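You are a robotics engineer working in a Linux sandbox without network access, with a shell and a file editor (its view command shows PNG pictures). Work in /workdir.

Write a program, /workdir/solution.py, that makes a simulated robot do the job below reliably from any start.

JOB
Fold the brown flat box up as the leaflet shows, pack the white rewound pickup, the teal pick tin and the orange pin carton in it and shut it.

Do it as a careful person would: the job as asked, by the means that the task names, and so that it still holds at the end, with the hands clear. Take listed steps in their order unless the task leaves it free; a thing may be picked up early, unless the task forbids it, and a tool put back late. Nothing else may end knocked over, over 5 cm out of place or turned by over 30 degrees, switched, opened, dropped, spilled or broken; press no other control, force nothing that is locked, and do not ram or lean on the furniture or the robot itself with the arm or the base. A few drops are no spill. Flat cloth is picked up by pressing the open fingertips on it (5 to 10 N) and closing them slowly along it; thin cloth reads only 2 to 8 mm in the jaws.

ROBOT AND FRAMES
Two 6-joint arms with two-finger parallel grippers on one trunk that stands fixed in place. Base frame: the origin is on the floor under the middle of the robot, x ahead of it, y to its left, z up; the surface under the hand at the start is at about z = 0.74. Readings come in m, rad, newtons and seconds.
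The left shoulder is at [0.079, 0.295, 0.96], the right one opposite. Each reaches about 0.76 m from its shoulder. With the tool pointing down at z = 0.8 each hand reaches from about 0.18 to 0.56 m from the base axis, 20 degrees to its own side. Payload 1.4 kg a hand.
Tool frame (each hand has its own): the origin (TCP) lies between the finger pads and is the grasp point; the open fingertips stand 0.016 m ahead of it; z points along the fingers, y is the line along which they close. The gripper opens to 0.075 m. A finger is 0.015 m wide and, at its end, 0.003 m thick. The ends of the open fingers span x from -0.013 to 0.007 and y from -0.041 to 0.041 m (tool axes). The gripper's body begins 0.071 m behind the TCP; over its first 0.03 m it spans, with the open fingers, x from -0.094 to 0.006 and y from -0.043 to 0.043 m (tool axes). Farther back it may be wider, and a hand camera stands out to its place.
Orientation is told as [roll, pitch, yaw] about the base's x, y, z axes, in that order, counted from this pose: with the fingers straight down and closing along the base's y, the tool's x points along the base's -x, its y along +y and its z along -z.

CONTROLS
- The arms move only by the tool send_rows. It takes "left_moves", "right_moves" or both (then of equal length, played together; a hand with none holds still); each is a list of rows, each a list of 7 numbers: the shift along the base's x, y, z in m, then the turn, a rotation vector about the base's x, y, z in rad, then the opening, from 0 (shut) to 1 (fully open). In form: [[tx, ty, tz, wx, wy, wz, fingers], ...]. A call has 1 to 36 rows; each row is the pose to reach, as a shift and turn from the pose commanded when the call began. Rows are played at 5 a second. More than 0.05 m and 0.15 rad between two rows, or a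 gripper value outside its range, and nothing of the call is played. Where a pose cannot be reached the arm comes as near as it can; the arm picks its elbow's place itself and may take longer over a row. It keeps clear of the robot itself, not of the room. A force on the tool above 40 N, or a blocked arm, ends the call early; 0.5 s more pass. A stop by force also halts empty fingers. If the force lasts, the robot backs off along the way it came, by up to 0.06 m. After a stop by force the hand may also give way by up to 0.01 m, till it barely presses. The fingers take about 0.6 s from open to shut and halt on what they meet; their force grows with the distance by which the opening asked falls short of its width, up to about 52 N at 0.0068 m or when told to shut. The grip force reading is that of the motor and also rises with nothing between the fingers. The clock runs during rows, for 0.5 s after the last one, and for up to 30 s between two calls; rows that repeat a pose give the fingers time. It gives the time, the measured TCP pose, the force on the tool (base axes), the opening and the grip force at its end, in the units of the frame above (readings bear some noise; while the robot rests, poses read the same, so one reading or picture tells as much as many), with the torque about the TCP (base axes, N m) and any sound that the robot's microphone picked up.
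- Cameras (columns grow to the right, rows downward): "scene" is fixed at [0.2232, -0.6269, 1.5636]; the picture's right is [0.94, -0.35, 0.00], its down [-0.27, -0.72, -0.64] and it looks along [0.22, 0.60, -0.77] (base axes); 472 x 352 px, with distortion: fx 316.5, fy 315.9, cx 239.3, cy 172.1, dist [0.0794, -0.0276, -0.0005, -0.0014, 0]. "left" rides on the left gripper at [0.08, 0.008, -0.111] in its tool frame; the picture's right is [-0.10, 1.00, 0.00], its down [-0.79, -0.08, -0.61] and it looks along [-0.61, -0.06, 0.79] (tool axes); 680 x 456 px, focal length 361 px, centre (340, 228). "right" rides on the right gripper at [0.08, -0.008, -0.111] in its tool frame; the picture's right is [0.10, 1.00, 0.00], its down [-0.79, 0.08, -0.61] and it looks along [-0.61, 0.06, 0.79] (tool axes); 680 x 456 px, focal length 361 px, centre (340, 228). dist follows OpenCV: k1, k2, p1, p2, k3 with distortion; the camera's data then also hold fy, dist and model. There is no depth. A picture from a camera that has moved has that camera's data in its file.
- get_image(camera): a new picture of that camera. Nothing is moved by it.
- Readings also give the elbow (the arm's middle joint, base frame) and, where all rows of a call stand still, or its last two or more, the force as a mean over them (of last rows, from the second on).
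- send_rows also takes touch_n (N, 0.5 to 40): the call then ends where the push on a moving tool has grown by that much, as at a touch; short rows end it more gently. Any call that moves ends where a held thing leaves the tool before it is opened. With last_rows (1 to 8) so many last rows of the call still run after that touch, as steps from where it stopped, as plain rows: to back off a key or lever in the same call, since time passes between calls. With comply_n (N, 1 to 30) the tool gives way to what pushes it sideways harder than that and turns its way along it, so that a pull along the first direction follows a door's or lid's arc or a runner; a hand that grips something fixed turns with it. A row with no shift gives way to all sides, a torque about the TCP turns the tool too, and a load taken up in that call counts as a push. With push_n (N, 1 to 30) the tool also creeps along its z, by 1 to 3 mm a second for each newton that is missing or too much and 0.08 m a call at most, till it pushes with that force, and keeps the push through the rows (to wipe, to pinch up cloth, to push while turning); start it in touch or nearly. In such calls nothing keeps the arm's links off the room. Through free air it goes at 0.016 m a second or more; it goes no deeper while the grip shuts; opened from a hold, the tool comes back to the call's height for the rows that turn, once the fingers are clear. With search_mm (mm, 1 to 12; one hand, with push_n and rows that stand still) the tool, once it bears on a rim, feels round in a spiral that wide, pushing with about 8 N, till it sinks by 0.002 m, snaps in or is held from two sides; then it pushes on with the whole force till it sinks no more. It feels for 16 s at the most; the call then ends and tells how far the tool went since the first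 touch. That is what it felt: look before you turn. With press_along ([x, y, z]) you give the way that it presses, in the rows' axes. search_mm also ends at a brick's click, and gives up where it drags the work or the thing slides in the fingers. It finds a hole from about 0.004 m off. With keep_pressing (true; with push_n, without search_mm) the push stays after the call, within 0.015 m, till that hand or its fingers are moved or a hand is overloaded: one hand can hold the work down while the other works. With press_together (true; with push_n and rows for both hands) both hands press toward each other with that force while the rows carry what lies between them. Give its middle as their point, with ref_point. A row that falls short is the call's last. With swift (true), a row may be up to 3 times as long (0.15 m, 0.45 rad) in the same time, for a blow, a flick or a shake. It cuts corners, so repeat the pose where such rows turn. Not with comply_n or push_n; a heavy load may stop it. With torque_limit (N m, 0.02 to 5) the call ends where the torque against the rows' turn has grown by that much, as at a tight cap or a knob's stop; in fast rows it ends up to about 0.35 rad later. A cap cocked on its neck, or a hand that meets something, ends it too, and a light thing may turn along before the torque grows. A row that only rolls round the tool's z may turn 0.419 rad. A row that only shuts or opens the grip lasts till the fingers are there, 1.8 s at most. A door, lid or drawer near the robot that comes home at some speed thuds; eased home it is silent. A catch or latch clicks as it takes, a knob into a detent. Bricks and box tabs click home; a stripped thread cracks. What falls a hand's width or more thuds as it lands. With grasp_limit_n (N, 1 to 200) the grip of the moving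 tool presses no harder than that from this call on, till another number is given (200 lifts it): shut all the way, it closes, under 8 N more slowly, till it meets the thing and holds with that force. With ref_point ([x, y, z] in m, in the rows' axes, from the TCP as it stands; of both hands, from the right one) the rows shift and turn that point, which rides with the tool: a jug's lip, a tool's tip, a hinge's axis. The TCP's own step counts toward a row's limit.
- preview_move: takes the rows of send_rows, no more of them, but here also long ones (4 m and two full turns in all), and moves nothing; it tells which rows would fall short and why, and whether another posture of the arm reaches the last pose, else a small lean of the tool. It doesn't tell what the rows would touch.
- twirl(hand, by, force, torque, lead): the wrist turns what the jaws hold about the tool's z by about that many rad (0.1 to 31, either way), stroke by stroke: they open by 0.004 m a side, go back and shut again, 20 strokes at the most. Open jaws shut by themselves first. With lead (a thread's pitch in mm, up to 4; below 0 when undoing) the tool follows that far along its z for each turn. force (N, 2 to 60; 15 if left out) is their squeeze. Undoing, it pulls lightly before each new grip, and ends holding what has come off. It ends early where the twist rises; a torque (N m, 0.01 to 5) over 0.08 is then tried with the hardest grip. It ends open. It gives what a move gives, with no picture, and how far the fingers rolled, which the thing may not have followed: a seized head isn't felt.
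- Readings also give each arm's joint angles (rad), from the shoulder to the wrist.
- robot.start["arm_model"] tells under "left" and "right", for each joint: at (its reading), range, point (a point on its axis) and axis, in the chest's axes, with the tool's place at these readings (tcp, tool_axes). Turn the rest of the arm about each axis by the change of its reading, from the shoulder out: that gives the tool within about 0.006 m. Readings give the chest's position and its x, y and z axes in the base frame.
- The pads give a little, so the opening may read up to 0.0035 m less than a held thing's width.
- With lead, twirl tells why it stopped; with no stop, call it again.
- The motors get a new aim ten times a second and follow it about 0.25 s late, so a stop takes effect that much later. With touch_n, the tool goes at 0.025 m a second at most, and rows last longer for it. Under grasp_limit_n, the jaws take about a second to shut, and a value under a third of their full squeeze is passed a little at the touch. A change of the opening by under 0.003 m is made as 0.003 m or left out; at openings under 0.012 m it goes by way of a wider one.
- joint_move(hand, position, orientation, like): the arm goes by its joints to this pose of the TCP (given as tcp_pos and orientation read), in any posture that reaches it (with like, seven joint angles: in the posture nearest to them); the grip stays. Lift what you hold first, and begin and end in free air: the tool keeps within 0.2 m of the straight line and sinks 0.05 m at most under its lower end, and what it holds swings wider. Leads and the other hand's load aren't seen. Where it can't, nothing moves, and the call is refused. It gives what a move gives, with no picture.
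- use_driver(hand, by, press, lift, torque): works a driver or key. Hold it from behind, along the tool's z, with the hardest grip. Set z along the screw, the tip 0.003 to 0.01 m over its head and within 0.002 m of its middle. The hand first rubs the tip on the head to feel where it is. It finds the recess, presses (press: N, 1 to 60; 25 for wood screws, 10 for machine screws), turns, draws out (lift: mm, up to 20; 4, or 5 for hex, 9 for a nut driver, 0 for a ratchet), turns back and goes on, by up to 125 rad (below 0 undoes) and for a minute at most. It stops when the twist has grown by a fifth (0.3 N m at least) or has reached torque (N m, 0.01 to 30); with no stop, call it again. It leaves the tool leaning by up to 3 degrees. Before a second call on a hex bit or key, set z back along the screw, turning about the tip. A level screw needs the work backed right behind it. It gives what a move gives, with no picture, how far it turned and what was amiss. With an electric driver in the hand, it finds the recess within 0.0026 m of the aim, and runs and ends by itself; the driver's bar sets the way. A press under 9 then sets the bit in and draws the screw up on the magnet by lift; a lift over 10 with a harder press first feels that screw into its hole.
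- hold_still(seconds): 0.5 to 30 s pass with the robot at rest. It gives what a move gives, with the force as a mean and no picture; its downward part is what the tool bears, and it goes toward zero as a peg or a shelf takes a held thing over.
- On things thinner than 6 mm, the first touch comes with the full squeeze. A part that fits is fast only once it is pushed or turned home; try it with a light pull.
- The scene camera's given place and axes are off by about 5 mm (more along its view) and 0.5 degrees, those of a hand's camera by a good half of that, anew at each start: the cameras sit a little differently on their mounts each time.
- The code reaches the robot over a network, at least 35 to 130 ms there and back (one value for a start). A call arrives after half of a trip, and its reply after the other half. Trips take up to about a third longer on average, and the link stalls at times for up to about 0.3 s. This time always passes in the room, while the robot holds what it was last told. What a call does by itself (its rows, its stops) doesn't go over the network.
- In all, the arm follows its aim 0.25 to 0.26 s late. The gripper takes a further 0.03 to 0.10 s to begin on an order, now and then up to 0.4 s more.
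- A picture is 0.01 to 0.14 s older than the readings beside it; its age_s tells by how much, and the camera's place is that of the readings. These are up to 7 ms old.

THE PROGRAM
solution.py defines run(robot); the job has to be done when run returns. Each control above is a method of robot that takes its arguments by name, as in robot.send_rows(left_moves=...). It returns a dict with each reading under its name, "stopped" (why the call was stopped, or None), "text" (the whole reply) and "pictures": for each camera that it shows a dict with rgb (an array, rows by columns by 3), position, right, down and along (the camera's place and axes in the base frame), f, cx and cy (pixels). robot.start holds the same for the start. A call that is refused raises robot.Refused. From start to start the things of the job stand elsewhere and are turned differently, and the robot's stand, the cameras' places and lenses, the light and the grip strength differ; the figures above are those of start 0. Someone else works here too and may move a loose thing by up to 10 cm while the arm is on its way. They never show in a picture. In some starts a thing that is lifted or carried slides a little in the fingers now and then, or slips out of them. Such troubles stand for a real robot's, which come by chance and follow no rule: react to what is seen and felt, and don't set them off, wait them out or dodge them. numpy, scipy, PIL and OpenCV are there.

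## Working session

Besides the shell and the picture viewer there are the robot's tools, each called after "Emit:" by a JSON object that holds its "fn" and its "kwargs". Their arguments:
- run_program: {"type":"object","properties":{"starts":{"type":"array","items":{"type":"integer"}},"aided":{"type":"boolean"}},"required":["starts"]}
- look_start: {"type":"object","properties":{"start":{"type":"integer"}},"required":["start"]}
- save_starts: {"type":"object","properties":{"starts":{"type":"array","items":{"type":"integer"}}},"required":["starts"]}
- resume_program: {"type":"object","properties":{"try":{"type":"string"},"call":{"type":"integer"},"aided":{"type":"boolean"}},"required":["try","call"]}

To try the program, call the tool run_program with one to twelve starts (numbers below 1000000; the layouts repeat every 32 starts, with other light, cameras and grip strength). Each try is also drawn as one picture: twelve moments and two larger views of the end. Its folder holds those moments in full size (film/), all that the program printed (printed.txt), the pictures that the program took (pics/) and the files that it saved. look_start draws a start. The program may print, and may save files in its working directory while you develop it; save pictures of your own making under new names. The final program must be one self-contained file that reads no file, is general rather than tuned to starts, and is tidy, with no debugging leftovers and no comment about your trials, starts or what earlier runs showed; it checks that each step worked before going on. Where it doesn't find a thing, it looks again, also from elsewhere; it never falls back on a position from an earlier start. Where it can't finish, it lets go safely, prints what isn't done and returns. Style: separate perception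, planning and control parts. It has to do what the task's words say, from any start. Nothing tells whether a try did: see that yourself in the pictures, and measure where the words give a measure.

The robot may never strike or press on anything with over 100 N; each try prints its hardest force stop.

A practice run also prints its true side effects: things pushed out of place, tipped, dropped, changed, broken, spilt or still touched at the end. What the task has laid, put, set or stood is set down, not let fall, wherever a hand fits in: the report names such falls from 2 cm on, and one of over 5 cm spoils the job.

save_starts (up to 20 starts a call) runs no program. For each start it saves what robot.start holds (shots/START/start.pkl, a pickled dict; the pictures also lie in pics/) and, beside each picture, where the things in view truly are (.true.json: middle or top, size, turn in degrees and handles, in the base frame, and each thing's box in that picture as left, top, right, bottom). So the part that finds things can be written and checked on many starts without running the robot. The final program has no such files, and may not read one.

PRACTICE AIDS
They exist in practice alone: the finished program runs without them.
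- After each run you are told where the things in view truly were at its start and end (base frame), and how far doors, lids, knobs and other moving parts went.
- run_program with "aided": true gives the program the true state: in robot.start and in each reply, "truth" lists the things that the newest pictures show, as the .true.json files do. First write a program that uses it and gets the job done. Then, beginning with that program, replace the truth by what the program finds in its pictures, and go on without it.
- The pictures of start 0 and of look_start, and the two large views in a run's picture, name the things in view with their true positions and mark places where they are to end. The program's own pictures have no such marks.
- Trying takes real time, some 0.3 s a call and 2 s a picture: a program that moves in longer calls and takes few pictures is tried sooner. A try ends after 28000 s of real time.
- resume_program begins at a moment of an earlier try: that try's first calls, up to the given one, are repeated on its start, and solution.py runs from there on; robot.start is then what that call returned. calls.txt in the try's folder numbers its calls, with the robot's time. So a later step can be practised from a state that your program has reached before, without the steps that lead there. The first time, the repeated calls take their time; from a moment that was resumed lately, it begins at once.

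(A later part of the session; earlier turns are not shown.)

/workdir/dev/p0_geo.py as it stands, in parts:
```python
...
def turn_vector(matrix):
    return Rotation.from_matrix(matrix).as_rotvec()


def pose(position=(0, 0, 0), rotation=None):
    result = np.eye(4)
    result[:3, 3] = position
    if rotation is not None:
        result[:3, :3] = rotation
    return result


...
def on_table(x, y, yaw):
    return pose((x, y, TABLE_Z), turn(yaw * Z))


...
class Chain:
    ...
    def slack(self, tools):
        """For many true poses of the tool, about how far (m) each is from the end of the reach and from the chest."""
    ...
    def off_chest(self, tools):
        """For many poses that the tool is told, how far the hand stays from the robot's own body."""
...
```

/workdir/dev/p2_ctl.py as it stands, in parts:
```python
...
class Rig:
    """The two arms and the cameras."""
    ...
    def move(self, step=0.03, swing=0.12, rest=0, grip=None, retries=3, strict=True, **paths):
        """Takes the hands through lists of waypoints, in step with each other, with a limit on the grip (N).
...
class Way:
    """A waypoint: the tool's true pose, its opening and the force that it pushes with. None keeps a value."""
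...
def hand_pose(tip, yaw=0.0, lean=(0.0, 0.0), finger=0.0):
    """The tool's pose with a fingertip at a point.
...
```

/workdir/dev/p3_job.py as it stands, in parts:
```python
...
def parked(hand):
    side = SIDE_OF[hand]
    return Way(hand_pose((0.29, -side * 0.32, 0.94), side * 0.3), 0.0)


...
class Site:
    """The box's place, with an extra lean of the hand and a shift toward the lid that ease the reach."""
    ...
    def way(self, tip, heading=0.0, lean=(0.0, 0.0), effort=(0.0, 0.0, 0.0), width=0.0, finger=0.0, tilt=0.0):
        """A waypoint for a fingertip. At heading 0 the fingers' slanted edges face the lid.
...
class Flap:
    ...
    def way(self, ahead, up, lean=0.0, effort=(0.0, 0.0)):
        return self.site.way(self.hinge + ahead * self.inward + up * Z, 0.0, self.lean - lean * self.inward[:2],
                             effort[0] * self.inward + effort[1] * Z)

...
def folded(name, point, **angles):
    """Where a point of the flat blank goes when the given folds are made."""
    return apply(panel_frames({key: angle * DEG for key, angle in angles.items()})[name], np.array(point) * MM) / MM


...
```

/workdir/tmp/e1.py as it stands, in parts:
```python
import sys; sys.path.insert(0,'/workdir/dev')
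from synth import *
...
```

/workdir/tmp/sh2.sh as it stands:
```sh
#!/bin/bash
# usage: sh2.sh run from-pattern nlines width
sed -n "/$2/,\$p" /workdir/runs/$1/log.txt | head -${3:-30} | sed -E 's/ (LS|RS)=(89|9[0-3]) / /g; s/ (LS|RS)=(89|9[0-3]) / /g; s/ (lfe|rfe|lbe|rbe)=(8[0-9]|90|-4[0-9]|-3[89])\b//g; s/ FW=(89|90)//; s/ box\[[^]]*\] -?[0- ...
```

Emit:
{"fn": "run_program", "kwargs": {"starts": [40,52,47,83], "aided": true}}

```text
start 40: the program ran to its end; ended at 491 s after 160 calls; force stops 0; side effects: none; picture: runs/090_start40/film.png
truly, at the start (base frame, m): brown flat box middle [0.242, 0.138, 0.741], turned -123.0 degrees; white rewound pickup middle [0.391, 0.322, 0.749], turned 132.0 degrees; brown flat box inside top [0.244, 0.137, 0.743], turned -123.0 degrees; teal pick tin middle [0.336, -0.116, 0.748], turned -55.0 degrees; orange pin carton middle [0.235, -0.107, 0.748], turned 142.0 degrees; brown flat box right lid wing middle [0.312, -0.036, 0.741], turned to 0.0 degrees (shut 90.0, open 0.0); brown flat box right back ear middle [0.243, -0.003, 0.741], turned to 0.0 degrees (shut 90.0, open 0.0); brown flat box right side middle [0.178, 0.039, 0.741], turned to 0.0 degrees (shut 90.0, open 0.0); brown flat box lid middle [0.369, 0.056, 0.741], turned to -0.0 degrees (shut 90.0, open 0.0); brown flat box back wall middle [0.308, 0.096, 0.741], turned to -0.0 degrees (shut 90.0, open 0.0); brown flat box left side middle [0.307, 0.237, 0.741], turned to 0.0 degrees (shut 90.0, open 0.0); brown flat box left front ear middle [0.239, 0.281, 0.741], turned to -0.0 degrees (shut 90.0, open 0.0); brown flat box lid flap middle [0.426, 0.018, 0.741], turned to 0.0 degrees (shut 90.0, open 0.0); small valve middle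 [0.258, -0.229, 0.778], turned -90.0 degrees; brown flat box left back ear middle [0.372, 0.195, 0.741], turned to 0.0 degrees (shut 90.0, open 0.0); small valve middle [0.32, -0.229, 0.778], turned -90.0 degrees
truly, at the end (base frame, m): brown flat box middle [0.301, 0.072, 0.742], turned -92.0 degrees; white rewound pickup middle [0.466, 0.338, 0.749], turned 142.0 degrees; brown flat box inside top [0.302, 0.072, 0.743], turned -92.0 degrees; teal pick tin middle [0.336, -0.116, 0.748], turned -55.0 degrees; orange pin carton middle [0.235, -0.107, 0.748], turned 142.0 degrees; small valve middle [0.258, -0.229, 0.778], turned -90.0 degrees; brown flat box right front ear middle [0.222, -0.038, 0.764], turned to -39.4 degrees (shut 90.0, open 0.0); brown flat box left side middle [0.305, 0.167, 0.763], turned to 92.4 degrees (shut 90.0, open 0.0); brown flat box right side middle [0.297, -0.024, 0.763], turned to 91.3 degrees (shut 90.0, open 0.0); small valve middle [0.32, -0.229, 0.778], turned -90.0 degrees; brown flat box left front ear middle [0.224, 0.168, 0.763], turned to 4.7 degrees (shut 90.0, open 0.0); brown flat box left back ear middle [0.377, 0.181, 0.764], turned to -41.2 degrees (shut 90.0, open 0.0); brown flat box right back ear middle [0.368, -0.042, 0.763], turned to -39.4 degrees (shut 90.0, open 0.0); small valve middle [0.382, -0.229, 0.778], turned -90.0 degrees; power valve middle [0.32, -0.281, 0.788], turned -70.0 degrees; valve block middle [0.32, -0.255, 0.749], turned -90.0 degrees
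truly, parts that move: brown flat box right lid wing turns from 90 (shut) to 0 (open) degrees: 0 at the start, 0 to 0.4 on the way, 0.4 at the end; brown flat box right back ear turns from 90 (shut) to 0 (open) degrees: 0 at the start, -74.5 to 0.3 on the way, -39.4 at the end; brown flat box right side turns from 90 (shut) to 0 (open) degrees: 0 at the start, 0 to 159.5 on the way, 91.3 at the end; brown flat box lid turns from 90 (shut) to 0 (open) degrees: -0 at the start, -0 to 0.1 on the way, 0 at the end; brown flat box back wall turns from 90 (shut) to 0 (open) degrees: -0 at the start, -0.1 to 0.3 on the way, 0.1 at the end; brown flat box left side turns from 90 (shut) to 0 (open) degrees: 0 at the start, 0 to 160.1 on the way, 92.4 at the end; brown flat box left front ear turns from 90 (shut) to 0 (open) degrees: -0 at the start, -76.6 to 37.3 on the way, 4.7 at the end; brown flat box lid flap turns from 90 (shut) to 0 (open) degrees: 0 at the start, 0 to 0.1 on the way, 0.1 at the end
GIVEUP the step 'ears' fails

start 52: the program ran to its end; ended at 1101 s after 408 calls; force stops 0; side effects: none; picture: runs/090_start52/film.png
truly, at the start (base frame, m): brown flat box middle [0.273, 0.091, 0.741], turned -68.0 degrees; white rewound pickup middle [0.426, 0.359, 0.749], turned -171.0 degrees; brown flat box inside top [0.275, 0.092, 0.743], turned -68.0 degrees; teal pick tin middle [0.465, -0.054, 0.748], turned -21.0 degrees; orange pin carton middle [0.431, -0.145, 0.748], turned -61.0 degrees; rectifier valve middle [0.308, -0.281, 0.794], turned -55.0 degrees; black amplifier knob middle [0.25, -0.43, 0.749], turned -105.0 degrees; black amplifier knob middle [0.25, -0.37, 0.749], turned -130.0 degrees; valve amplifier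 middle [0.4, -0.49, 0.796], turned -90.0 degrees; power valve middle [0.37, -0.281, 0.788], turned -70.0 degrees; brown flat box left back ear middle [0.301, 0.229, 0.741], turned to 0.0 degrees (shut 90.0, open 0.0); power valve middle [0.432, -0.281, 0.788], turned -120.0 degrees; small valve middle [0.308, -0.229, 0.778], turned -90.0 degrees; brown flat box left lid wing middle [0.375, 0.248, 0.741], turned to 0.0 degrees (shut 90.0, open 0.0); small valve middle [0.37, -0.229, 0.778], turned -90.0 degrees; brown flat box left side middle [0.229, 0.201, 0.741], turned to 0.0 degrees (shut 90.0, open 0.0)
truly, at the end (base frame, m): brown flat box middle [0.349, 0.12, 0.741], turned -86.0 degrees; brown flat box inside top [0.351, 0.12, 0.743], turned -86.0 degrees; rectifier valve middle [0.308, -0.281, 0.794], turned -55.0 degrees; power valve middle [0.37, -0.281, 0.788], turned -70.0 degrees; small valve middle [0.308, -0.229, 0.778], turned -90.0 degrees; small valve middle [0.37, -0.229, 0.778], turned -90.0 degrees; power valve middle [0.432, -0.281, 0.788], turned -120.0 degrees; brown flat box left side middle [0.342, 0.216, 0.763], turned to 89.8 degrees (shut 90.0, open 0.0); brown flat box left lid wing middle [0.348, 0.21, 0.766], turned to 98.3 degrees (shut 90.0, open 0.0); black amplifier knob middle [0.25, -0.37, 0.749], turned -130.0 degrees; valve block middle [0.37, -0.255, 0.749], turned -90.0 degrees; small valve middle [0.432, -0.229, 0.778], turned -90.0 degrees; black amplifier knob middle [0.25, -0.43, 0.749], turned -105.0 degrees; brown flat box wall top middle [0.296, 0.116, 0.784], turned to 93.3 degrees (shut 90.0, open 0.0); brown flat box lid middle [0.356, 0.12, 0.782], turned to 95.7 degrees (shut 90.0, open 0.0); valve amplifier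 middle [0.4, -0.49, 0.796], turned -90.0 degrees
truly, parts that move: brown flat box left back ear turns from 90 (shut) to 0 (open) degrees: 0 at the start, -74.3 to 144 on the way, 89.4 at the end; brown flat box left lid wing turns from 90 (shut) to 0 (open) degrees: 0 at the start, 0 to 172 on the way, 98.3 at the end; brown flat box left side turns from 90 (shut) to 0 (open) degrees: 0 at the start, 0 to 159.4 on the way, 89.8 at the end; brown flat box back wall turns from 90 (shut) to 0 (open) degrees: -0 at the start, -2.4 to 90.6 on the way, 87.3 at the end; brown flat box front wall turns from 90 (shut) to 0 (open) degrees: -0 at the start, -0.4 to 90.6 on the way, 89.3 at the end; brown flat box lid turns from 90 (shut) to 0 (open) degrees: -0 at the start, -3.6 to 95.7 on the way, 95.7 at the end; brown flat box wall top turns from 90 (shut) to 0 (open) degrees: -0 at the start, -0 to 98.4 on the way, 93.3 at the end; brown flat box right side turns from 90 (shut) to 0 (open) degrees: 0 at the start, 0 to 159.8 on the way, 91.3 at the end
DONE

start 47: the program ran to its end; ended at 956 s after 347 calls; force stops 0; side effects: none; picture: runs/090_start47/film.png
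truly, at the start (base frame, m): brown flat box middle [0.444, 0.07, 0.741], turned -101.0 degrees; white rewound pickup middle [0.395, 0.305, 0.749], turned -68.0 degrees; brown flat box inside top [0.446, 0.07, 0.743], turned -101.0 degrees; teal pick tin middle [0.558, -0.139, 0.748], turned -168.0 degrees; orange pin carton middle [0.393, -0.137, 0.748], turned 55.0 degrees; brown flat box inner wall middle [0.319, 0.093, 0.741], turned to -0.0 degrees (shut 90.0, open 0.0); brown flat box wall top middle [0.343, 0.089, 0.741], turned to -0.0 degrees (shut 90.0, open 0.0); black amplifier knob middle [0.35, -0.42, 0.749], turned -130.0 degrees; black amplifier knob middle [0.35, -0.48, 0.749], turned -105.0 degrees; brown flat box front wall middle [0.367, 0.084, 0.741], turned to -0.0 degrees (shut 90.0, open 0.0); rectifier valve middle [0.408, -0.331, 0.794], turned -55.0 degrees; brown flat box left front ear middle [0.387, 0.201, 0.741], turned to -0.0 degrees (shut 90.0, open 0.0); brown flat box right front ear middle [0.344, -0.031, 0.741], turned to -0.0 degrees (shut 90.0, open 0.0); small valve middle [0.408, -0.279, 0.778], turned -90.0 degrees; brown flat box left side middle [0.466, 0.186, 0.741], turned to 0.0 degrees (shut 90.0, open 0.0); power valve middle [0.47, -0.331, 0.788], turned -70.0 degrees
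truly, at the end (base frame, m): brown flat box middle [0.365, 0.072, 0.741], turned -93.0 degrees; brown flat box inside top [0.367, 0.072, 0.743], turned -93.0 degrees; rectifier valve middle [0.408, -0.331, 0.794], turned -55.0 degrees; small valve middle [0.408, -0.279, 0.778], turned -90.0 degrees; black amplifier knob middle [0.35, -0.42, 0.749], turned -130.0 degrees; white power lead middle [0.316, 0.45, 0.742]; power valve middle [0.47, -0.331, 0.788], turned -70.0 degrees; brown flat box left side middle [0.37, 0.169, 0.763], turned to 90.0 degrees (shut 90.0, open 0.0); brown flat box left lid wing middle [0.375, 0.162, 0.766], turned to 98.4 degrees (shut 90.0, open 0.0); small valve middle [0.47, -0.279, 0.778], turned -90.0 degrees; black amplifier knob middle [0.35, -0.48, 0.749], turned -105.0 degrees; white power plug middle [0.427, 0.426, 0.745], turned 90.0 degrees; valve block middle [0.47, -0.305, 0.749], turned -90.0 degrees; brown flat box wall top middle [0.312, 0.075, 0.784], turned to 90.8 degrees (shut 90.0, open 0.0); white power plug middle [0.427, 0.474, 0.745], turned 90.0 degrees; power valve middle [0.532, -0.331, 0.788], turned -120.0 degrees
truly, parts that move: brown flat box inner wall turns from 90 (shut) to 0 (open) degrees: -0 at the start, -0.1 to 109.3 on the way, 88.2 at the end; brown flat box wall top turns from 90 (shut) to 0 (open) degrees: -0 at the start, -0.1 to 98.6 on the way, 90.8 at the end; brown flat box front wall turns from 90 (shut) to 0 (open) degrees: -0 at the start, -0 to 90.6 on the way, 89.3 at the end; brown flat box left front ear turns from 90 (shut) to 0 (open) degrees: -0 at the start, -75.9 to 151.1 on the way, 89.5 at the end; brown flat box right front ear turns from 90 (shut) to 0 (open) degrees: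 -0 at the start, -76 to 151.7 on the way, 89.6 at the end; brown flat box left side turns from 90 (shut) to 0 (open) degrees: 0 at the start, 0 to 159.9 on the way, 90 at the end; brown flat box right side turns from 90 (shut) to 0 (open) degrees: 0 at the start, 0 to 160 on the way, 90.9 at the end; brown flat box back wall turns from 90 (shut) to 0 (open) degrees: -0 at the start, -2.6 to 90.6 on the way, 87.4 at the end
DONE

start 83: the program ran to its end; ended at 791 s after 265 calls; force stops 0; side effects: none; picture: runs/090_start83/film.png
truly, at the start (base frame, m): brown flat box middle [0.434, 0.029, 0.741], turned -86.0 degrees; white rewound pickup middle [0.322, 0.26, 0.749], turned 179.0 degrees; brown flat box inside top [0.436, 0.029, 0.743], turned -86.0 degrees; teal pick tin middle [0.456, -0.211, 0.748], turned 92.0 degrees; orange pin carton middle [0.561, -0.158, 0.748], turned 1.0 degrees; small valve middle [0.408, -0.279, 0.778], turned -90.0 degrees; brown flat box left front ear middle [0.346, 0.141, 0.741], turned to -0.0 degrees (shut 90.0, open 0.0); brown flat box right front ear middle [0.362, -0.094, 0.741], turned to -0.0 degrees (shut 90.0, open 0.0); rectifier valve middle [0.408, -0.331, 0.794], turned -55.0 degrees; small valve middle [0.47, -0.279, 0.778], turned -90.0 degrees; brown flat box wall top middle [0.331, 0.022, 0.741], turned to -0.0 degrees (shut 90.0, open 0.0); brown flat box inner wall middle [0.307, 0.02, 0.741], turned to -0.0 degrees (shut 90.0, open 0.0); brown flat box front wall middle [0.356, 0.023, 0.741], turned to -0.0 degrees (shut 90.0, open 0.0); brown flat box left side middle [0.426, 0.147, 0.741], turned to 0.0 degrees (shut 90.0, open 0.0); brown flat box right side middle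 [0.442, -0.089, 0.741], turned to 0.0 degrees (shut 90.0, open 0.0); power valve middle [0.47, -0.331, 0.788], turned -70.0 degrees
truly, at the end (base frame, m): brown flat box inside top [0.416, 0.032, 0.743], turned -85.0 degrees; rectifier valve middle [0.408, -0.331, 0.794], turned -55.0 degrees; small valve middle [0.408, -0.279, 0.778], turned -90.0 degrees; black amplifier knob middle [0.35, -0.42, 0.749], turned -130.0 degrees; power valve middle [0.47, -0.331, 0.788], turned -70.0 degrees; white power lead middle [0.316, 0.45, 0.742]; white power plug middle [0.427, 0.426, 0.745], turned 90.0 degrees; black amplifier knob middle [0.35, -0.48, 0.749], turned -105.0 degrees; valve block middle [0.47, -0.305, 0.749], turned -90.0 degrees; brown flat box left side middle [0.406, 0.128, 0.763], turned to 90.4 degrees (shut 90.0, open 0.0); brown flat box left lid wing middle [0.412, 0.122, 0.767], turned to 98.5 degrees (shut 90.0, open 0.0); white power plug middle [0.427, 0.474, 0.745], turned 90.0 degrees; power valve middle [0.532, -0.331, 0.788], turned -120.0 degrees; yellow patch plug middle [0.417, 0.536, 0.747], turned 90.0 degrees; brown flat box wall top middle [0.361, 0.027, 0.784], turned to 93.0 degrees (shut 90.0, open 0.0); brown flat box front wall middle [0.357, 0.027, 0.763], turned to 89.3 degrees (shut 90.0, open 0.0)
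truly, parts that move: brown flat box left front ear turns from 90 (shut) to 0 (open) degrees: -0 at the start, -74.3 to 151.7 on the way, 89.6 at the end; brown flat box right front ear turns from 90 (shut) to 0 (open) degrees: -0 at the start, -76.1 to 151.3 on the way, 89.6 at the end; brown flat box wall top turns from 90 (shut) to 0 (open) degrees: -0 at the start, -0 to 98.7 on the way, 93 at the end; brown flat box inner wall turns from 90 (shut) to 0 (open) degrees: -0 at the start, -0 to 110.8 on the way, 86.1 at the end; brown flat box front wall turns from 90 (shut) to 0 (open) degrees: -0 at the start, -0 to 90.6 on the way, 89.3 at the end; brown flat box left side turns from 90 (shut) to 0 (open) degrees: 0 at the start, 0 to 159.4 on the way, 90.4 at the end; brown flat box right side turns from 90 (shut) to 0 (open) degrees: 0 at the start, 0 to 160 on the way, 91.8 at the end; brown flat box back wall turns from 90 (shut) to 0 (open) degrees: -0 at the start, -9.3 to 90.6 on the way, 87.3 at the end
DONE
```

```bash
cd /workdir; tmp/sh2.sh 090_start40 '^ears' 14 220; for r in 52 47 83; do echo "--- $r"; grep -E "astride|ear held|twisted|s back:|s front:|let go.*lfe|fit ears" runs/090_start$r/log.txt | sed -E 's/ box\[[^]]*\] -?[0-9]+ t0//; s/, /,/g; s/ (lbe|rbe|rfe)=-[0-9]+//g' | cut -c1-150 | head -14; grep -E "^[a-z]+: " runs/090_start$r/log.txt | cut -c1-200; done
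```

```text
ears left 0
  eases front ear [([0.0,16.0,0.0],np.float64(2.8)),([0.0,0.0,0.0],np.float64(0.0))]
[74] 224s front: lfe=37 |l [-70.8,-87.9,14.2] P[1.9,-0.2,-3.5] w0
ears: left hand out of reach,approached as far as the arm can: row 24 (row 24: the arm would meet the robot's body; short by 0.013 m and 0.0 rad)
[76] 232s setback: lfe=5 |l [-76.4,-75.9,37.0] P[0.0,0.0,0.0] w70 |r [58.4,135.6,-2.5] P[1.4,0.5,-9.5] w0
  [85] fit ears l n187 s0.84 d[-0.1,0.4,0.6] 0.2 LS?=92/92 lfe?=3/5 lbe?=-40/-41
ears left 1
  eases front ear [([0.0,16.0,0.0],np.float64(2.7)),([0.0,0.0,0.0],np.float64(0.0))]
[87] 266s front: lfe=37 |l [-71.6,-88.3,14.3] P[3.0,-0.1,-4.4] w0
ears: left hand out of reach,approached as far as the arm can: row 24 (row 24: the arm would meet the robot's body; short by 0.01 m and 0.0 rad)
[89] 275s setback: lfe=5 |l [-78.5,-73.0,34.0] P[0.0,0.0,0.0] w70 |r [57.0,136.2,-2.3] P[2.0,-0.2,-7.9] w0
  [98] fit ears l n186 s0.83 d[0.2,-0.3,0.5] -0.1 LS?=91/92 lfe?=4/5 lbe?=-40/-41
ears left 2
  eases front ear [([0.0,16.0,0.0],np.float64(2.8)),([0.0,0.0,0.0],np.float64(0.0))]
--- 52
  [68] fit ears l n222 s0.98 d[0.1,-0.1,-0.2] 0.0 
[70] 208s front: LS=93 RS=89 lfe=44 |l tip[-70.1,-83.0,13.6] P[1.3,0.6,-0.2] w0
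[72] 216s astride: LS=92 RS=89 lfe=7 |l tip[-76.7,-74.7,24.5] P[-0.0,0.5,-3.7] w70
[73] 221s ear held: LS=90 RS=89 lfe=42 BW=-1 |l tip[-76.2,-74.4,24.1] P[-0.1,0.2,-2.7] w3
[74] 226s twisted: LS=94 lfe=94 BW=4 box[356,107,746] -90 t4 |l tip[-73.7,-51.6,28.6] P[-5.0,6.9,-1.7] w27
[77] 237s back: LS=95 lfe=94 |l tip[-66.8,-49.7,22.6] P[0.0,-1.3,1.4] w4
[78] 238s let go: LS=95 RS=89 lfe=94 |l tip[-68.5,-51.2,77.6] P[-0.0,-0.7,2.0] w24
[81] 251s back: LS=91 RS=83 lfe=56 lbe=131 FW=1 |l tip[-74.9,32.3,12.6] P[1.4,-1.9,-1.1] w0
  [90] fit ears l n199 s0.99 d[-5.2,0.6,-0.4] 4.2 LS?=94/92 lfe?=54/55 lbe?=74/75
  [93] fit ears l n209 s0.98 d[-1.3,1.1,0.1] 0.2 LS?=94/92 lfe?=54/55 lbe?=74/75
[95] 291s astride: LS=92 lfe=55 lbe=75 |l tip[-73.0,-70.5,23.9] P[0.0,-0.4,0.7] w70
[96] 297s ear held: LS=91 lfe=54 lbe=75 FW=1 BW=-2 lid=2 box[357,113,742] -85 t1 |l tip[-72.3,-69.4,24.0] P[-0.2,-0.5,0.4] w3
[98] 303s twisted: LS=89 lfe=151 lbe=75 BW=-1 lid=1 |l tip[-82.8,-28.7,23.2] P[-0.5,0.7,0.2] w3
[100] 311s back: LS=84 lfe=89 lbe=75 |l tip[-67.3,-55.4,24.7] P[0.7,1.0,-5.5] w3
ears: not yet as it should be: left front ear, left back ear
ears: not yet as it should be: right front ear, right back ear
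ears: not yet as it should be: right front ear
wing: the fingertips lost the edge
wing: the fingertips lost the edge
pickup: stopped in row 5 (left hand): the held thing left the tool; the commanded pose is now the measured one
--- 47
  [84] fit ears l n203 s0.89 d[6.6,-0.1,-0.1] -0.3 
[86] 245s front: LS=90 RS=92 lfe=52 |l tip[-66.3,-78.0,15.2] P[1.9,1.2,-2.5] w0
[88] 253s astride: LS=90 RS=92 lfe=12 |l tip[-75.5,-74.6,23.3] P[-0.4,0.4,-1.5] w70
[89] 258s ear held: LS=90 RS=92 lfe=42 |l tip[-74.7,-72.8,23.2] P[-0.2,-0.6,0.5] w2
[90] 264s twisted: LS=90 lfe=151 BW=-2 lid=1 |l tip[-83.2,-24.1,22.9] P[0.1,-0.5,0.5] w2
[92] 270s back: LS=90 lfe=88 BW=-1 |l tip[-64.4,-52.1,22.7] P[-0.4,-0.4,0.4] w2
[93] 272s let go: LS=90 RS=92 lfe=87 BW=-1 |l tip[-66.9,-54.8,77.8] P[0.2,0.1,0.5] w24
[96] 285s back: LS=90 RS=91 lfe=87 lbe=147 |l tip[-71.8,24.3,12.8] P[-0.2,-0.3,1.3] w0
  [103] fit ears l n190 s0.90 d[-0.4,-0.8,0.8] -0.1 LS?=90/92 lfe?=90/87 lbe?=82/84
  [106] fit ears r n237 s0.96 d[-7.7,0.6,2.4] 0.3 
[108] 329s front: LS=92 RS=93 rfe=52 lbe=84 |r tip[68.8,-80.7,14.3] P[-1.7,1.4,-2.0] w0
[110] 336s astride: LS=92 RS=92 rfe=13 lbe=84 |r tip[75.6,-76.3,24.0] P[0.3,0.7,-1.5] w70
[111] 342s ear held: LS=92 RS=91 rfe=42 lbe=84 FW=1 BW=-3 lid=2 box[375,70,742] -93 t1 |r tip[74.4,-76.3,23.5] P[0.7,0.0,0.5] w2
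[112] 347s twisted: RS=92 rfe=152 lbe=84 BW=1 box[375,70,743] -93 t2 |r tip[84.5,-30.8,22.9] P[-0.5,1.1,-0.3] w2
side: the fingertips lost the edge
wing: the fingertips lost the edge
wing: the fingertips didn't meet the edge
wing: the fingertips lost the edge
wing: the fingertips didn't meet the edge
wing: the fingertips lost the edge
--- 83
  [60] fit ears l n228 s0.98 d[1.7,0.4,0.2] -0.1 
[62] 192s front: LS=93 RS=92 lfe=52 |l tip[-67.9,-79.9,13.9] P[2.0,1.6,-1.7] w0
[64] 200s astride: LS=92 RS=92 lfe=14 |l tip[-76.4,-74.7,24.2] P[-0.0,0.7,-1.7] w70
[65] 206s ear held: LS=91 RS=92 lfe=42 FW=1 BW=-2 lid=2 |l tip[-75.2,-73.5,23.7] P[-0.2,0.1,-0.7] w3
[66] 211s twisted: LS=91 RS=92 lfe=152 FW=1 BW=1 box[434,29,743] -86 t1 |l tip[-82.8,-28.0,23.6] P[-0.2,0.6,-0.6] w3
[68] 218s back: LS=91 RS=92 lfe=89 FW=1 |l tip[-66.1,-54.0,22.7] P[-0.1,0.3,0.1] w3
[69] 219s let go: LS=91 RS=92 lfe=88 FW=1 |l tip[-67.0,-55.7,77.4] P[0.1,0.1,1.3] w24
[72] 233s back: LS=86 RS=92 lfe=88 lbe=148 FW=1 |l tip[-71.9,24.3,12.5] P[-0.5,-0.5,1.2] w0
  [79] fit ears l n216 s0.97 d[-0.6,0.3,0.8] 0.1 LS?=93/92 lfe?=89/88 lbe?=84/85
  [82] fit ears r n257 s1.00 d[-1.0,-0.6,1.4] -0.0 
[84] 275s front: LS=92 RS=92 lfe=88 rfe=53 lbe=85 FW=1 |r tip[68.0,-79.1,15.0] P[-2.0,1.2,-2.3] w0
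[86] 282s astride: LS=92 RS=92 lfe=87 rfe=14 lbe=85 FW=1 |r tip[75.6,-75.5,23.5] P[0.3,0.3,-0.4] w70
[87] 288s ear held: LS=92 RS=91 lfe=87 rfe=42 lbe=85 FW=1 BW=-2 lid=1 |r tip[74.8,-74.8,22.2] P[0.1,-1.0,2.0] w2
[88] 294s twisted: LS=92 RS=90 rfe=151 lbe=85 FW=1 BW=-1 lid=1 box[433,29,743] -86 t1 |r tip[83.9,-27.7,22.2] P[-0.4,0.2,0.9] w2
```

```bash
cd /workdir && cat > solution.py <<'E'
import sys; sys.path.insert(0,'/workdir/dev')
from h import *
from p4_run import *

@main
def run(robot):
    rig=Rig(robot); h='left'; arm=rig.arms[h]
    rig.move(**{g:[parked(g)] for g in HANDS},step=.045)
    rig.move(left=[Way(hand_pose((.33,.15,.90),-1.5),0.)])
    def prev(T,w):
        mid=pose((.06,0,.08))@T; rows=[]
        for G in (mid,T): rows.append([*map(float,G[:3,3]-arm.told[:3,3]),*map(float,turn_vector(G[:3,:3]@arm.told[:3,:3].T)),w])
        return robot.preview_move(left_moves=rows)['text']
    out=[]
    for y in (.072,.0):
      for a,head,lean,w in [(42,-138,(0,0),0),(42,-138,(0,0),1),(42,-138,(-16,18),0),(42,-138,(-16,18),1),(42,-138,(-16,18),.5),(60,-120,(-26,15),0),(60,-120,(-26,15),1),(60,-120,(0,0),0),(90,-90,(0,0),0),(90,-90,(-24,0),0),(4,-130,(-35,-2),0),(42,-90,(0,20),1),(0,0,(-20,0),0),(0,0,(0,15),1)]:
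        tip=folded('left front ear',(-118,-83,1.5),**{'left side':89,'left front ear':a})
        lo,hi=.24,.38
        for _ in range(6):
            x=(lo+hi)/2; T=Site(on_table(x,y,-90*DEG)).way(tip,head,lean).pose; t=prev(T,w)
            if 'short' in t and 'would' in t: lo=x; why=t
            else: hi=x; ok=t
        T=Site(on_table(hi,y,-90*DEG)).way(tip,head,lean).pose
        out.append((T,w,why))
        print(y,a,head,lean,w,'x',round(hi,3),'model',round(float(arm.chain.off_chest(T))*1000),round(float(arm.chain.slack(T))*1000),why[:110].replace('\n',' '))
    print(ok)
    pickle.dump(out,open('probe.pkl','wb')); print('end')
E
```

```text
(no output)
```

Emit:
{"fn": "run_program", "kwargs": {"starts": [40], "aided": true}}

```text
start 40: the program ran to its end; ended at 25 s after 170 calls; force stops 0; side effects: none; picture: runs/091_start40/film.png
truly, at the start (base frame, m): brown flat box middle [0.242, 0.138, 0.741], turned -123.0 degrees; white rewound pickup middle [0.391, 0.322, 0.749], turned 132.0 degrees; brown flat box inside top [0.244, 0.137, 0.743], turned -123.0 degrees; teal pick tin middle [0.336, -0.116, 0.748], turned -55.0 degrees; orange pin carton middle [0.235, -0.107, 0.748], turned 142.0 degrees; brown flat box right lid wing middle [0.312, -0.036, 0.741], turned to 0.0 degrees (shut 90.0, open 0.0); brown flat box right back ear middle [0.243, -0.003, 0.741], turned to 0.0 degrees (shut 90.0, open 0.0); brown flat box right side middle [0.178, 0.039, 0.741], turned to 0.0 degrees (shut 90.0, open 0.0); brown flat box lid middle [0.369, 0.056, 0.741], turned to -0.0 degrees (shut 90.0, open 0.0); brown flat box back wall middle [0.308, 0.096, 0.741], turned to -0.0 degrees (shut 90.0, open 0.0); brown flat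 box left side middle [0.307, 0.237, 0.741], turned to 0.0 degrees (shut 90.0, open 0.0); brown flat box left front ear middle [0.239, 0.281, 0.741], turned to -0.0 degrees (shut 90.0, open 0.0); brown flat box lid flap middle [0.426, 0.018, 0.741], turned to 0.0 degrees (shut 90.0, open 0.0); small valve middle [0.258, -0.229, 0.778], turned -90.0 degrees; brown flat box left back ear middle [0.372, 0.195, 0.741], turned to 0.0 degrees (shut 90.0, open 0.0); small valve middle [0.32, -0.229, 0.778], turned -90.0 degrees
truly, at the end (base frame, m): brown flat box middle [0.242, 0.138, 0.741], turned -123.0 degrees; white rewound pickup middle [0.391, 0.322, 0.749], turned 132.0 degrees; brown flat box inside top [0.244, 0.137, 0.743], turned -123.0 degrees; teal pick tin middle [0.336, -0.116, 0.748], turned -55.0 degrees; orange pin carton middle [0.235, -0.107, 0.748], turned 142.0 degrees; rectifier valve middle [0.258, -0.281, 0.794], turned -55.0 degrees; power valve middle [0.32, -0.281, 0.788], turned -70.0 degrees; brown flat box back wall middle [0.308, 0.096, 0.741], turned to -0.0 degrees (shut 90.0, open 0.0); brown flat box left back ear middle [0.372, 0.195, 0.741], turned to 0.0 degrees (shut 90.0, open 0.0); power valve middle [0.382, -0.281, 0.788], turned -120.0 degrees; brown flat box lid middle [0.369, 0.056, 0.741], turned to -0.0 degrees (shut 90.0, open 0.0); brown flat box left lid wing middle [0.43, 0.144, 0.741], turned to 0.0 degrees (shut 90.0, open 0.0); small valve middle [0.32, -0.229, 0.778], turned -90.0 degrees; brown flat box left side middle [0.307, 0.237, 0.741], turned to 0.0 degrees (shut 90.0, open 0.0); small valve middle [0.258, -0.229, 0.778], turned -90.0 degrees; small valve middle [0.382, -0.229, 0.778], turned -90.0 degrees
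truly, parts that move: brown flat box right lid wing turns from 90 (shut) to 0 (open) degrees: 0 at the start, 0 to 0 on the way, 0 at the end; brown flat box right back ear turns from 90 (shut) to 0 (open) degrees: 0 at the start, 0 to 0 on the way, 0 at the end; brown flat box right side turns from 90 (shut) to 0 (open) degrees: 0 at the start, 0 to 0 on the way, 0 at the end; brown flat box lid turns from 90 (shut) to 0 (open) degrees: -0 at the start, -0 to -0 on the way, -0 at the end; brown flat box back wall turns from 90 (shut) to 0 (open) degrees: -0 at the start, -0 to -0 on the way, -0 at the end; brown flat box left side turns from 90 (shut) to 0 (open) degrees: 0 at the start, 0 to 0 on the way, 0 at the end; brown flat box left front ear turns from 90 (shut) to 0 (open) degrees: -0 at the start, -0 to -0 on the way, -0 at the end; brown flat box lid flap turns from 90 (shut) to 0 (open) degrees: 0 at the start, 0 to 0 on the way, 0 at the end
end
```

```bash
cd /workdir && cat runs/091_start40/log.txt | cut -c1-170
```

```text
0.072 42 -138 (0, 0) 0 x 0.334 model 8 8 left hand would fall short: row 2 (row 2: the arm would meet the robot's body; short by 0.003 m and 0.0 rad; n
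0.072 42 -138 (0, 0) 1 x 0.334 model 8 8 left hand would fall short: row 2 (row 2: the arm would meet the robot's body; short by 0.003 m and 0.0 rad; n
0.072 42 -138 (-16, 18) 0 x 0.288 model -1 -1 left hand would fall short: row 2 (row 2: the arm would meet the robot's body; short by 0.005 m and 0.0 rad; n
0.072 42 -138 (-16, 18) 1 x 0.288 model -1 -1 left hand would fall short: row 2 (row 2: the arm would meet the robot's body; short by 0.005 m and 0.0 rad; n
0.072 42 -138 (-16, 18) 0.5 x 0.288 model -1 -1 left hand would fall short: row 2 (row 2: the arm would meet the robot's body; short by 0.005 m and 0.0 rad; n
0.072 60 -120 (-26, 15) 0 x 0.268 model -6 -6 left hand would fall short: row 2 (row 2: the arm would meet the robot's body; short by 0.003 m and 0.0 rad; n
0.072 60 -120 (-26, 15) 1 x 0.268 model -6 -6 left hand would fall short: row 2 (row 2: the arm would meet the robot's body; short by 0.003 m and 0.0 rad; n
0.072 60 -120 (0, 0) 0 x 0.312 model 4 4 left hand would fall short: row 2 (row 2: the arm would meet the robot's body; short by 0.005 m and 0.0 rad; n
0.072 90 -90 (0, 0) 0 x 0.26 model -9 -9 left hand would fall short: row 2 (row 2: the arm would meet the robot's body; short by 0.005 m and 0.0 rad; n
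0.072 90 -90 (-24, 0) 0 x 0.253 model -9 -9 left hand would fall short: row 2 (row 2: the arm would meet the robot's body; short by 0.005 m and 0.0 rad; n
0.072 4 -130 (-35, -2) 0 x 0.338 model 6 6 left hand would fall short: row 2 (row 2: the arm would meet the robot's body; short by 0.006 m and 0.0 rad; n
0.072 42 -90 (0, 20) 1 x 0.247 model -15 -15 left hand would fall short: row 2 (row 2: the arm would meet the robot's body; short by 0.003 m and 0.0 rad; n
0.072 0 0 (-20, 0) 0 x 0.273 model -19 -19 left hand would fall short: row 2 (row 2: the arm would meet the robot's body; short by 0.003 m and 0.0 rad; n
0.072 0 0 (0, 15) 1 x 0.244 model -10 -10 left hand would fall short: row 2 (row 2: the arm would meet the robot's body; short by 0.005 m and 0.0 rad; n
0.0 42 -138 (0, 0) 0 x 0.334 model 8 8 left hand would fall short: row 2 (row 2: the arm would meet the robot's body; short by 0.003 m and 0.0 rad; n
0.0 42 -138 (0, 0) 1 x 0.334 model 8 8 left hand would fall short: row 2 (row 2: the arm would meet the robot's body; short by 0.003 m and 0.0 rad; n
0.0 42 -138 (-16, 18) 0 x 0.288 model -1 -1 left hand would fall short: row 2 (row 2: the arm would meet the robot's body; short by 0.005 m and 0.0 rad; n
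0.0 42 -138 (-16, 18) 1 x 0.288 model -1 -1 left hand would fall short: row 2 (row 2: the arm would meet the robot's body; short by 0.005 m and 0.0 rad; n
0.0 42 -138 (-16, 18) 0.5 x 0.288 model -1 -1 left hand would fall short: row 2 (row 2: the arm would meet the robot's body; short by 0.005 m and 0.0 rad; n
0.0 60 -120 (-26, 15) 0 x 0.268 model -6 -6 left hand would fall short: row 2 (row 2: the arm would meet the robot's body; short by 0.003 m and 0.0 rad; n
0.0 60 -120 (-26, 15) 1 x 0.268 model -6 -6 left hand would fall short: row 2 (row 2: the arm would meet the robot's body; short by 0.003 m and 0.0 rad; n
0.0 60 -120 (0, 0) 0 x 0.312 model 4 4 left hand would fall short: row 2 (row 2: the arm would meet the robot's body; short by 0.005 m and 0.0 rad; n
0.0 90 -90 (0, 0) 0 x 0.26 model -9 -9 left hand would fall short: row 2 (row 2: the arm would meet the robot's body; short by 0.004 m and 0.0 rad; n
0.0 90 -90 (-24, 0) 0 x 0.253 model -9 -9 left hand would fall short: row 2 (row 2: the arm would meet the robot's body; short by 0.005 m and 0.0 rad; n
0.0 4 -130 (-35, -2) 0 x 0.338 model 6 6 left hand would fall short: row 2 (row 2: the arm would meet the robot's body; short by 0.005 m and 0.0 rad; n
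0.0 42 -90 (0, 20) 1 x 0.249 model -13 -13 left hand would fall short: row 2 (row 2: the arm would meet the robot's body; short by 0.003 m and 0.0 rad; n
0.0 0 0 (-20, 0) 0 x 0.253 model -38 -38 left hand would fall short: row 2 (row 2: the arm would meet the robot's body; short by 0.003 m and 0.0 rad; n
0.0 0 0 (0, 15) 1 x 0.244 model -10 -10 left hand would fall short: row 2 (row 2: the arm would meet the robot's body; short by 0.005 m and 0.0 rad; n
every row is in reach
end
```

```bash
cd /workdir && cat > solution.py <<'E'
import sys; sys.path.insert(0,'/workdir/dev')
from h import *
from p4_run import *

@main
def run(robot):
    rig=Rig(robot); h='left'; arm=rig.arms[h]
    rng=np.random.default_rng(int(abs(robot.start['right_tcp_pos'][0])*1e5))
    rig.move(**{g:[parked(g)] for g in HANDS},step=.045)
    rig.move(left=[Way(hand_pose((.33,.15,.90),-.8),0.)])
    def prev(T):
        mid=pose((.05,0,.03))@T; rows=[]
        for G in (mid,T): rows.append([*map(float,G[:3,3]-arm.told[:3,3]),*map(float,turn_vector(G[:3,:3]@arm.told[:3,:3].T)),0.])
        return robot.r.preview_move(left_moves=rows)['text']
    out=[]
    while len(out)<110:
        y=rng.uniform(-.05,.26); z=.74+rng.choice([0,.01,.02,.045,.08,.13]); head=rng.uniform(-155,80)*DEG
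        r,a=rng.uniform(0,38)*DEG,rng.uniform(0,6.283); lean=(r*np.cos(a),r*np.sin(a))
        xs=np.arange(.12,.36,.002); Ts=np.array([hand_pose((x,y,z),head,lean) for x in xs])
        oc=arm.chain.off_chest(Ts); i=len(xs)-1-np.argmax(oc[::-1]<0) if (oc<0).any() else 0
        if i>100 or i<3 or arm.chain.slack(Ts[i+10])<0.003: continue
        lo,hi=xs[i]-.04,xs[i]+.024; why=''
        if 'every row is in reach' not in prev(hand_pose((hi,y,z),head,lean)): lo,hi=hi,hi+.032
        for _ in range(5):
            x=(lo+hi)/2; t=prev(hand_pose((x,y,z),head,lean))
            if 'every row is in reach' in t: hi=x
            else: lo=x; why=t
        out.append((hand_pose((hi,y,z),head,lean),why))
        pickle.dump(out,open('probe.pkl','wb'))
    print('end')
E
```

```text
(no output)
```

Emit:
{"fn": "run_program", "kwargs": {"starts": [40,41,42], "aided": true}}

```text
start 40: the program ran to its end; ended at 88 s after 662 calls; force stops 0; side effects: none; picture: runs/092_start40/film.png
truly, at the start (base frame, m): brown flat box middle [0.242, 0.138, 0.741], turned -123.0 degrees; white rewound pickup middle [0.391, 0.322, 0.749], turned 132.0 degrees; brown flat box inside top [0.244, 0.137, 0.743], turned -123.0 degrees; teal pick tin middle [0.336, -0.116, 0.748], turned -55.0 degrees; orange pin carton middle [0.235, -0.107, 0.748], turned 142.0 degrees; brown flat box right lid wing middle [0.312, -0.036, 0.741], turned to 0.0 degrees (shut 90.0, open 0.0); brown flat box right back ear middle [0.243, -0.003, 0.741], turned to 0.0 degrees (shut 90.0, open 0.0); brown flat box right side middle [0.178, 0.039, 0.741], turned to 0.0 degrees (shut 90.0, open 0.0); brown flat box lid middle [0.369, 0.056, 0.741], turned to -0.0 degrees (shut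 90.0, open 0.0); brown flat box back wall middle [0.308, 0.096, 0.741], turned to -0.0 degrees (shut 90.0, open 0.0); brown flat box left side middle [0.307, 0.237, 0.741], turned to 0.0 degrees (shut 90.0, open 0.0); brown flat box left front ear middle [0.239, 0.281, 0.741], turned to -0.0 degrees (shut 90.0, open 0.0); brown flat box lid flap middle [0.426, 0.018, 0.741], turned to 0.0 degrees (shut 90.0, open 0.0); small valve middle [0.258, -0.229, 0.778], turned -90.0 degrees; brown flat box left back ear middle [0.372, 0.195, 0.741], turned to 0.0 degrees (shut 90.0, open 0.0); small valve middle [0.32, -0.229, 0.778], turned -90.0 degrees
truly, at the end (base frame, m): brown flat box middle [0.242, 0.138, 0.741], turned -123.0 degrees; white rewound pickup middle [0.391, 0.322, 0.749], turned 132.0 degrees; brown flat box inside top [0.244, 0.137, 0.743], turned -123.0 degrees; teal pick tin middle [0.336, -0.116, 0.748], turned -55.0 degrees; orange pin carton middle [0.235, -0.107, 0.748], turned 142.0 degrees; rectifier valve middle [0.258, -0.281, 0.794], turned -55.0 degrees; power valve middle [0.32, -0.281, 0.788], turned -70.0 degrees; brown flat box back wall middle [0.308, 0.096, 0.741], turned to -0.0 degrees (shut 90.0, open 0.0); brown flat box left back ear middle [0.372, 0.195, 0.741], turned to 0.0 degrees (shut 90.0, open 0.0); power valve middle [0.382, -0.281, 0.788], turned -120.0 degrees; brown flat box left lid wing middle [0.43, 0.144, 0.741], turned to 0.0 degrees (shut 90.0, open 0.0); brown flat box lid middle [0.369, 0.056, 0.741], turned to -0.0 degrees (shut 90.0, open 0.0); brown flat box left side middle [0.307, 0.237, 0.741], turned to 0.0 degrees (shut 90.0, open 0.0); small valve middle [0.32, -0.229, 0.778], turned -90.0 degrees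; small valve middle [0.258, -0.229, 0.778], turned -90.0 degrees; small valve middle [0.382, -0.229, 0.778], turned -90.0 degrees
truly, parts that move: brown flat box right lid wing turns from 90 (shut) to 0 (open) degrees: 0 at the start, 0 to 0 on the way, 0 at the end; brown flat box right back ear turns from 90 (shut) to 0 (open) degrees: 0 at the start, 0 to 0 on the way, 0 at the end; brown flat box right side turns from 90 (shut) to 0 (open) degrees: 0 at the start, 0 to 0 on the way, 0 at the end; brown flat box lid turns from 90 (shut) to 0 (open) degrees: -0 at the start, -0 to -0 on the way, -0 at the end; brown flat box back wall turns from 90 (shut) to 0 (open) degrees: -0 at the start, -0 to -0 on the way, -0 at the end; brown flat box left side turns from 90 (shut) to 0 (open) degrees: 0 at the start, 0 to 0 on the way, 0 at the end; brown flat box left front ear turns from 90 (shut) to 0 (open) degrees: -0 at the start, -0 to -0 on the way, -0 at the end; brown flat box lid flap turns from 90 (shut) to 0 (open) degrees: 0 at the start, 0 to 0 on the way, 0 at the end
end

start 41: the program ran to its end; ended at 44 s after 662 calls; force stops 0; side effects: none; picture: runs/092_start41/film.png
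truly, at the start (base frame, m): brown flat box middle [0.461, 0.076, 0.741], turned -106.0 degrees; white rewound pickup middle [0.577, 0.268, 0.749], turned 140.0 degrees; brown flat box inside top [0.462, 0.075, 0.743], turned -106.0 degrees; teal pick tin middle [0.645, -0.135, 0.748], turned 115.0 degrees; orange pin carton middle [0.365, -0.152, 0.748], turned -164.0 degrees; brown flat box left front ear middle [0.417, 0.212, 0.741], turned to -0.0 degrees (shut 90.0, open 0.0); brown flat box inner wall middle [0.338, 0.112, 0.741], turned to -0.0 degrees (shut 90.0, open 0.0); brown flat box wall top middle [0.362, 0.105, 0.741], turned to -0.0 degrees (shut 90.0, open 0.0); brown flat box right front ear middle [0.35, -0.015, 0.741], turned to -0.0 degrees (shut 90.0, open 0.0); brown flat box front wall middle [0.385, 0.098, 0.741], turned to -0.0 degrees (shut 90.0, open 0.0); brown flat box right side middle [0.427, -0.038, 0.741], turned to 0.0 degrees (shut 90.0, open 0.0); brown flat box left side middle [0.494, 0.189, 0.741], turned to 0.0 degrees (shut 90.0, open 0.0); brown flat box right back ear middle [0.502, -0.059, 0.741], turned to 0.0 degrees (shut 90.0, open 0.0); small valve middle [0.458, -0.279, 0.778], turned -90.0 degrees; rectifier valve middle [0.458, -0.331, 0.794], turned -55.0 degrees; brown flat box left back ear middle [0.568, 0.167, 0.741], turned to 0.0 degrees (shut 90.0, open 0.0)
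truly, at the end (base frame, m): brown flat box middle [0.461, 0.076, 0.741], turned -106.0 degrees; white rewound pickup middle [0.577, 0.268, 0.749], turned 140.0 degrees; brown flat box inside top [0.462, 0.075, 0.743], turned -106.0 degrees; teal pick tin middle [0.645, -0.135, 0.748], turned 115.0 degrees; orange pin carton middle [0.365, -0.152, 0.748], turned -164.0 degrees; brown flat box inner wall middle [0.338, 0.112, 0.741], turned to -0.0 degrees (shut 90.0, open 0.0); brown flat box wall top middle [0.362, 0.105, 0.741], turned to -0.0 degrees (shut 90.0, open 0.0); brown flat box front wall middle [0.385, 0.098, 0.741], turned to -0.0 degrees (shut 90.0, open 0.0); brown flat box left front ear middle [0.417, 0.212, 0.741], turned to -0.0 degrees (shut 90.0, open 0.0); rectifier valve middle [0.458, -0.331, 0.794], turned -55.0 degrees; brown flat box right front ear middle [0.35, -0.015, 0.741], turned to -0.0 degrees (shut 90.0, open 0.0); brown flat box left side middle [0.494, 0.189, 0.741], turned to 0.0 degrees (shut 90.0, open 0.0); black amplifier knob middle [0.4, -0.42, 0.749], turned -130.0 degrees; brown flat box right side middle [0.427, -0.038, 0.741], turned to 0.0 degrees (shut 90.0, open 0.0); power valve middle [0.52, -0.331, 0.788], turned -70.0 degrees; brown flat box back wall middle [0.536, 0.054, 0.741], turned to -0.0 degrees (shut 90.0, open 0.0)
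truly, parts that move: brown flat box left front ear turns from 90 (shut) to 0 (open) degrees: -0 at the start, -0 to -0 on the way, -0 at the end; brown flat box inner wall turns from 90 (shut) to 0 (open) degrees: -0 at the start, -0 to -0 on the way, -0 at the end; brown flat box wall top turns from 90 (shut) to 0 (open) degrees: -0 at the start, -0 to -0 on the way, -0 at the end; brown flat box right front ear turns from 90 (shut) to 0 (open) degrees: -0 at the start, -0 to -0 on the way, -0 at the end; brown flat box front wall turns from 90 (shut) to 0 (open) degrees: -0 at the start, -0 to -0 on the way, -0 at the end; brown flat box right side turns from 90 (shut) to 0 (open) degrees: 0 at the start, 0 to 0 on the way, 0 at the end; brown flat box left side turns from 90 (shut) to 0 (open) degrees: 0 at the start, 0 to 0 on the way, 0 at the end; brown flat box right back ear turns from 90 (shut) to 0 (open) degrees: 0 at the start, 0 to 0 on the way, 0 at the end
end

start 42: the program ran to its end; ended at 51 s after 662 calls; force stops 0; side effects: none; picture: runs/092_start42/film.png
truly, at the start (base frame, m): brown flat box middle [0.459, 0.084, 0.741], turned -68.0 degrees; white rewound pickup middle [0.438, 0.286, 0.749], turned -42.0 degrees; brown flat box inside top [0.461, 0.085, 0.743], turned -68.0 degrees; teal pick tin middle [0.489, -0.183, 0.748], turned 30.0 degrees; orange pin carton middle [0.38, -0.166, 0.748], turned 117.0 degrees; black amplifier knob middle [0.4, -0.48, 0.749], turned -105.0 degrees; brown flat box left front ear middle [0.34, 0.163, 0.741], turned to -0.0 degrees (shut 90.0, open 0.0); brown flat box left side middle [0.414, 0.193, 0.741], turned to 0.0 degrees (shut 90.0, open 0.0); black amplifier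 knob middle [0.4, -0.42, 0.749], turned -130.0 degrees; brown flat box left back ear middle [0.486, 0.223, 0.741], turned to 0.0 degrees (shut 90.0, open 0.0); rectifier valve middle [0.458, -0.331, 0.794], turned -55.0 degrees; brown flat box front wall middle [0.387, 0.054, 0.741], turned to -0.0 degrees (shut 90.0, open 0.0); brown flat box wall top middle [0.364, 0.045, 0.741], turned to -0.0 degrees (shut 90.0, open 0.0); brown flat box inner wall middle [0.341, 0.036, 0.741], turned to -0.0 degrees (shut 90.0, open 0.0); valve amplifier middle [0.55, -0.54, 0.796], turned -90.0 degrees; power valve middle [0.52, -0.331, 0.788], turned -70.0 degrees
truly, at the end (base frame, m): brown flat box middle [0.459, 0.084, 0.741], turned -68.0 degrees; white rewound pickup middle [0.438, 0.286, 0.749], turned -42.0 degrees; brown flat box inside top [0.461, 0.085, 0.743], turned -68.0 degrees; teal pick tin middle [0.489, -0.183, 0.748], turned 30.0 degrees; orange pin carton middle [0.38, -0.166, 0.748], turned 117.0 degrees; brown flat box left front ear middle [0.34, 0.163, 0.741], turned to -0.0 degrees (shut 90.0, open 0.0); brown flat box left side middle [0.414, 0.193, 0.741], turned to 0.0 degrees (shut 90.0, open 0.0); brown flat box front wall middle [0.387, 0.054, 0.741], turned to -0.0 degrees (shut 90.0, open 0.0); brown flat box wall top middle [0.364, 0.045, 0.741], turned to -0.0 degrees (shut 90.0, open 0.0); brown flat box inner wall middle [0.341, 0.036, 0.741], turned to -0.0 degrees (shut 90.0, open 0.0); rectifier valve middle [0.458, -0.331, 0.794], turned -55.0 degrees; brown flat box left back ear middle [0.486, 0.223, 0.741], turned to 0.0 degrees (shut 90.0, open 0.0); small valve middle [0.458, -0.279, 0.778], turned -90.0 degrees; black amplifier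 knob middle [0.4, -0.42, 0.749], turned -130.0 degrees; brown flat box back wall middle [0.532, 0.114, 0.741], turned to -0.0 degrees (shut 90.0, open 0.0); power valve middle [0.52, -0.331, 0.788], turned -70.0 degrees
truly, parts that move: brown flat box left front ear turns from 90 (shut) to 0 (open) degrees: -0 at the start, -0 to -0 on the way, -0 at the end; brown flat box left side turns from 90 (shut) to 0 (open) degrees: 0 at the start, 0 to 0 on the way, 0 at the end; brown flat box left back ear turns from 90 (shut) to 0 (open) degrees: 0 at the start, 0 to 0 on the way, 0 at the end; brown flat box front wall turns from 90 (shut) to 0 (open) degrees: -0 at the start, -0 to -0 on the way, -0 at the end; brown flat box wall top turns from 90 (shut) to 0 (open) degrees: -0 at the start, -0 to -0 on the way, -0 at the end; brown flat box inner wall turns from 90 (shut) to 0 (open) degrees: -0 at the start, -0 to -0 on the way, -0 at the end; brown flat box back wall turns from 90 (shut) to 0 (open) degrees: -0 at the start, -0 to -0 on the way, -0 at the end
end
```

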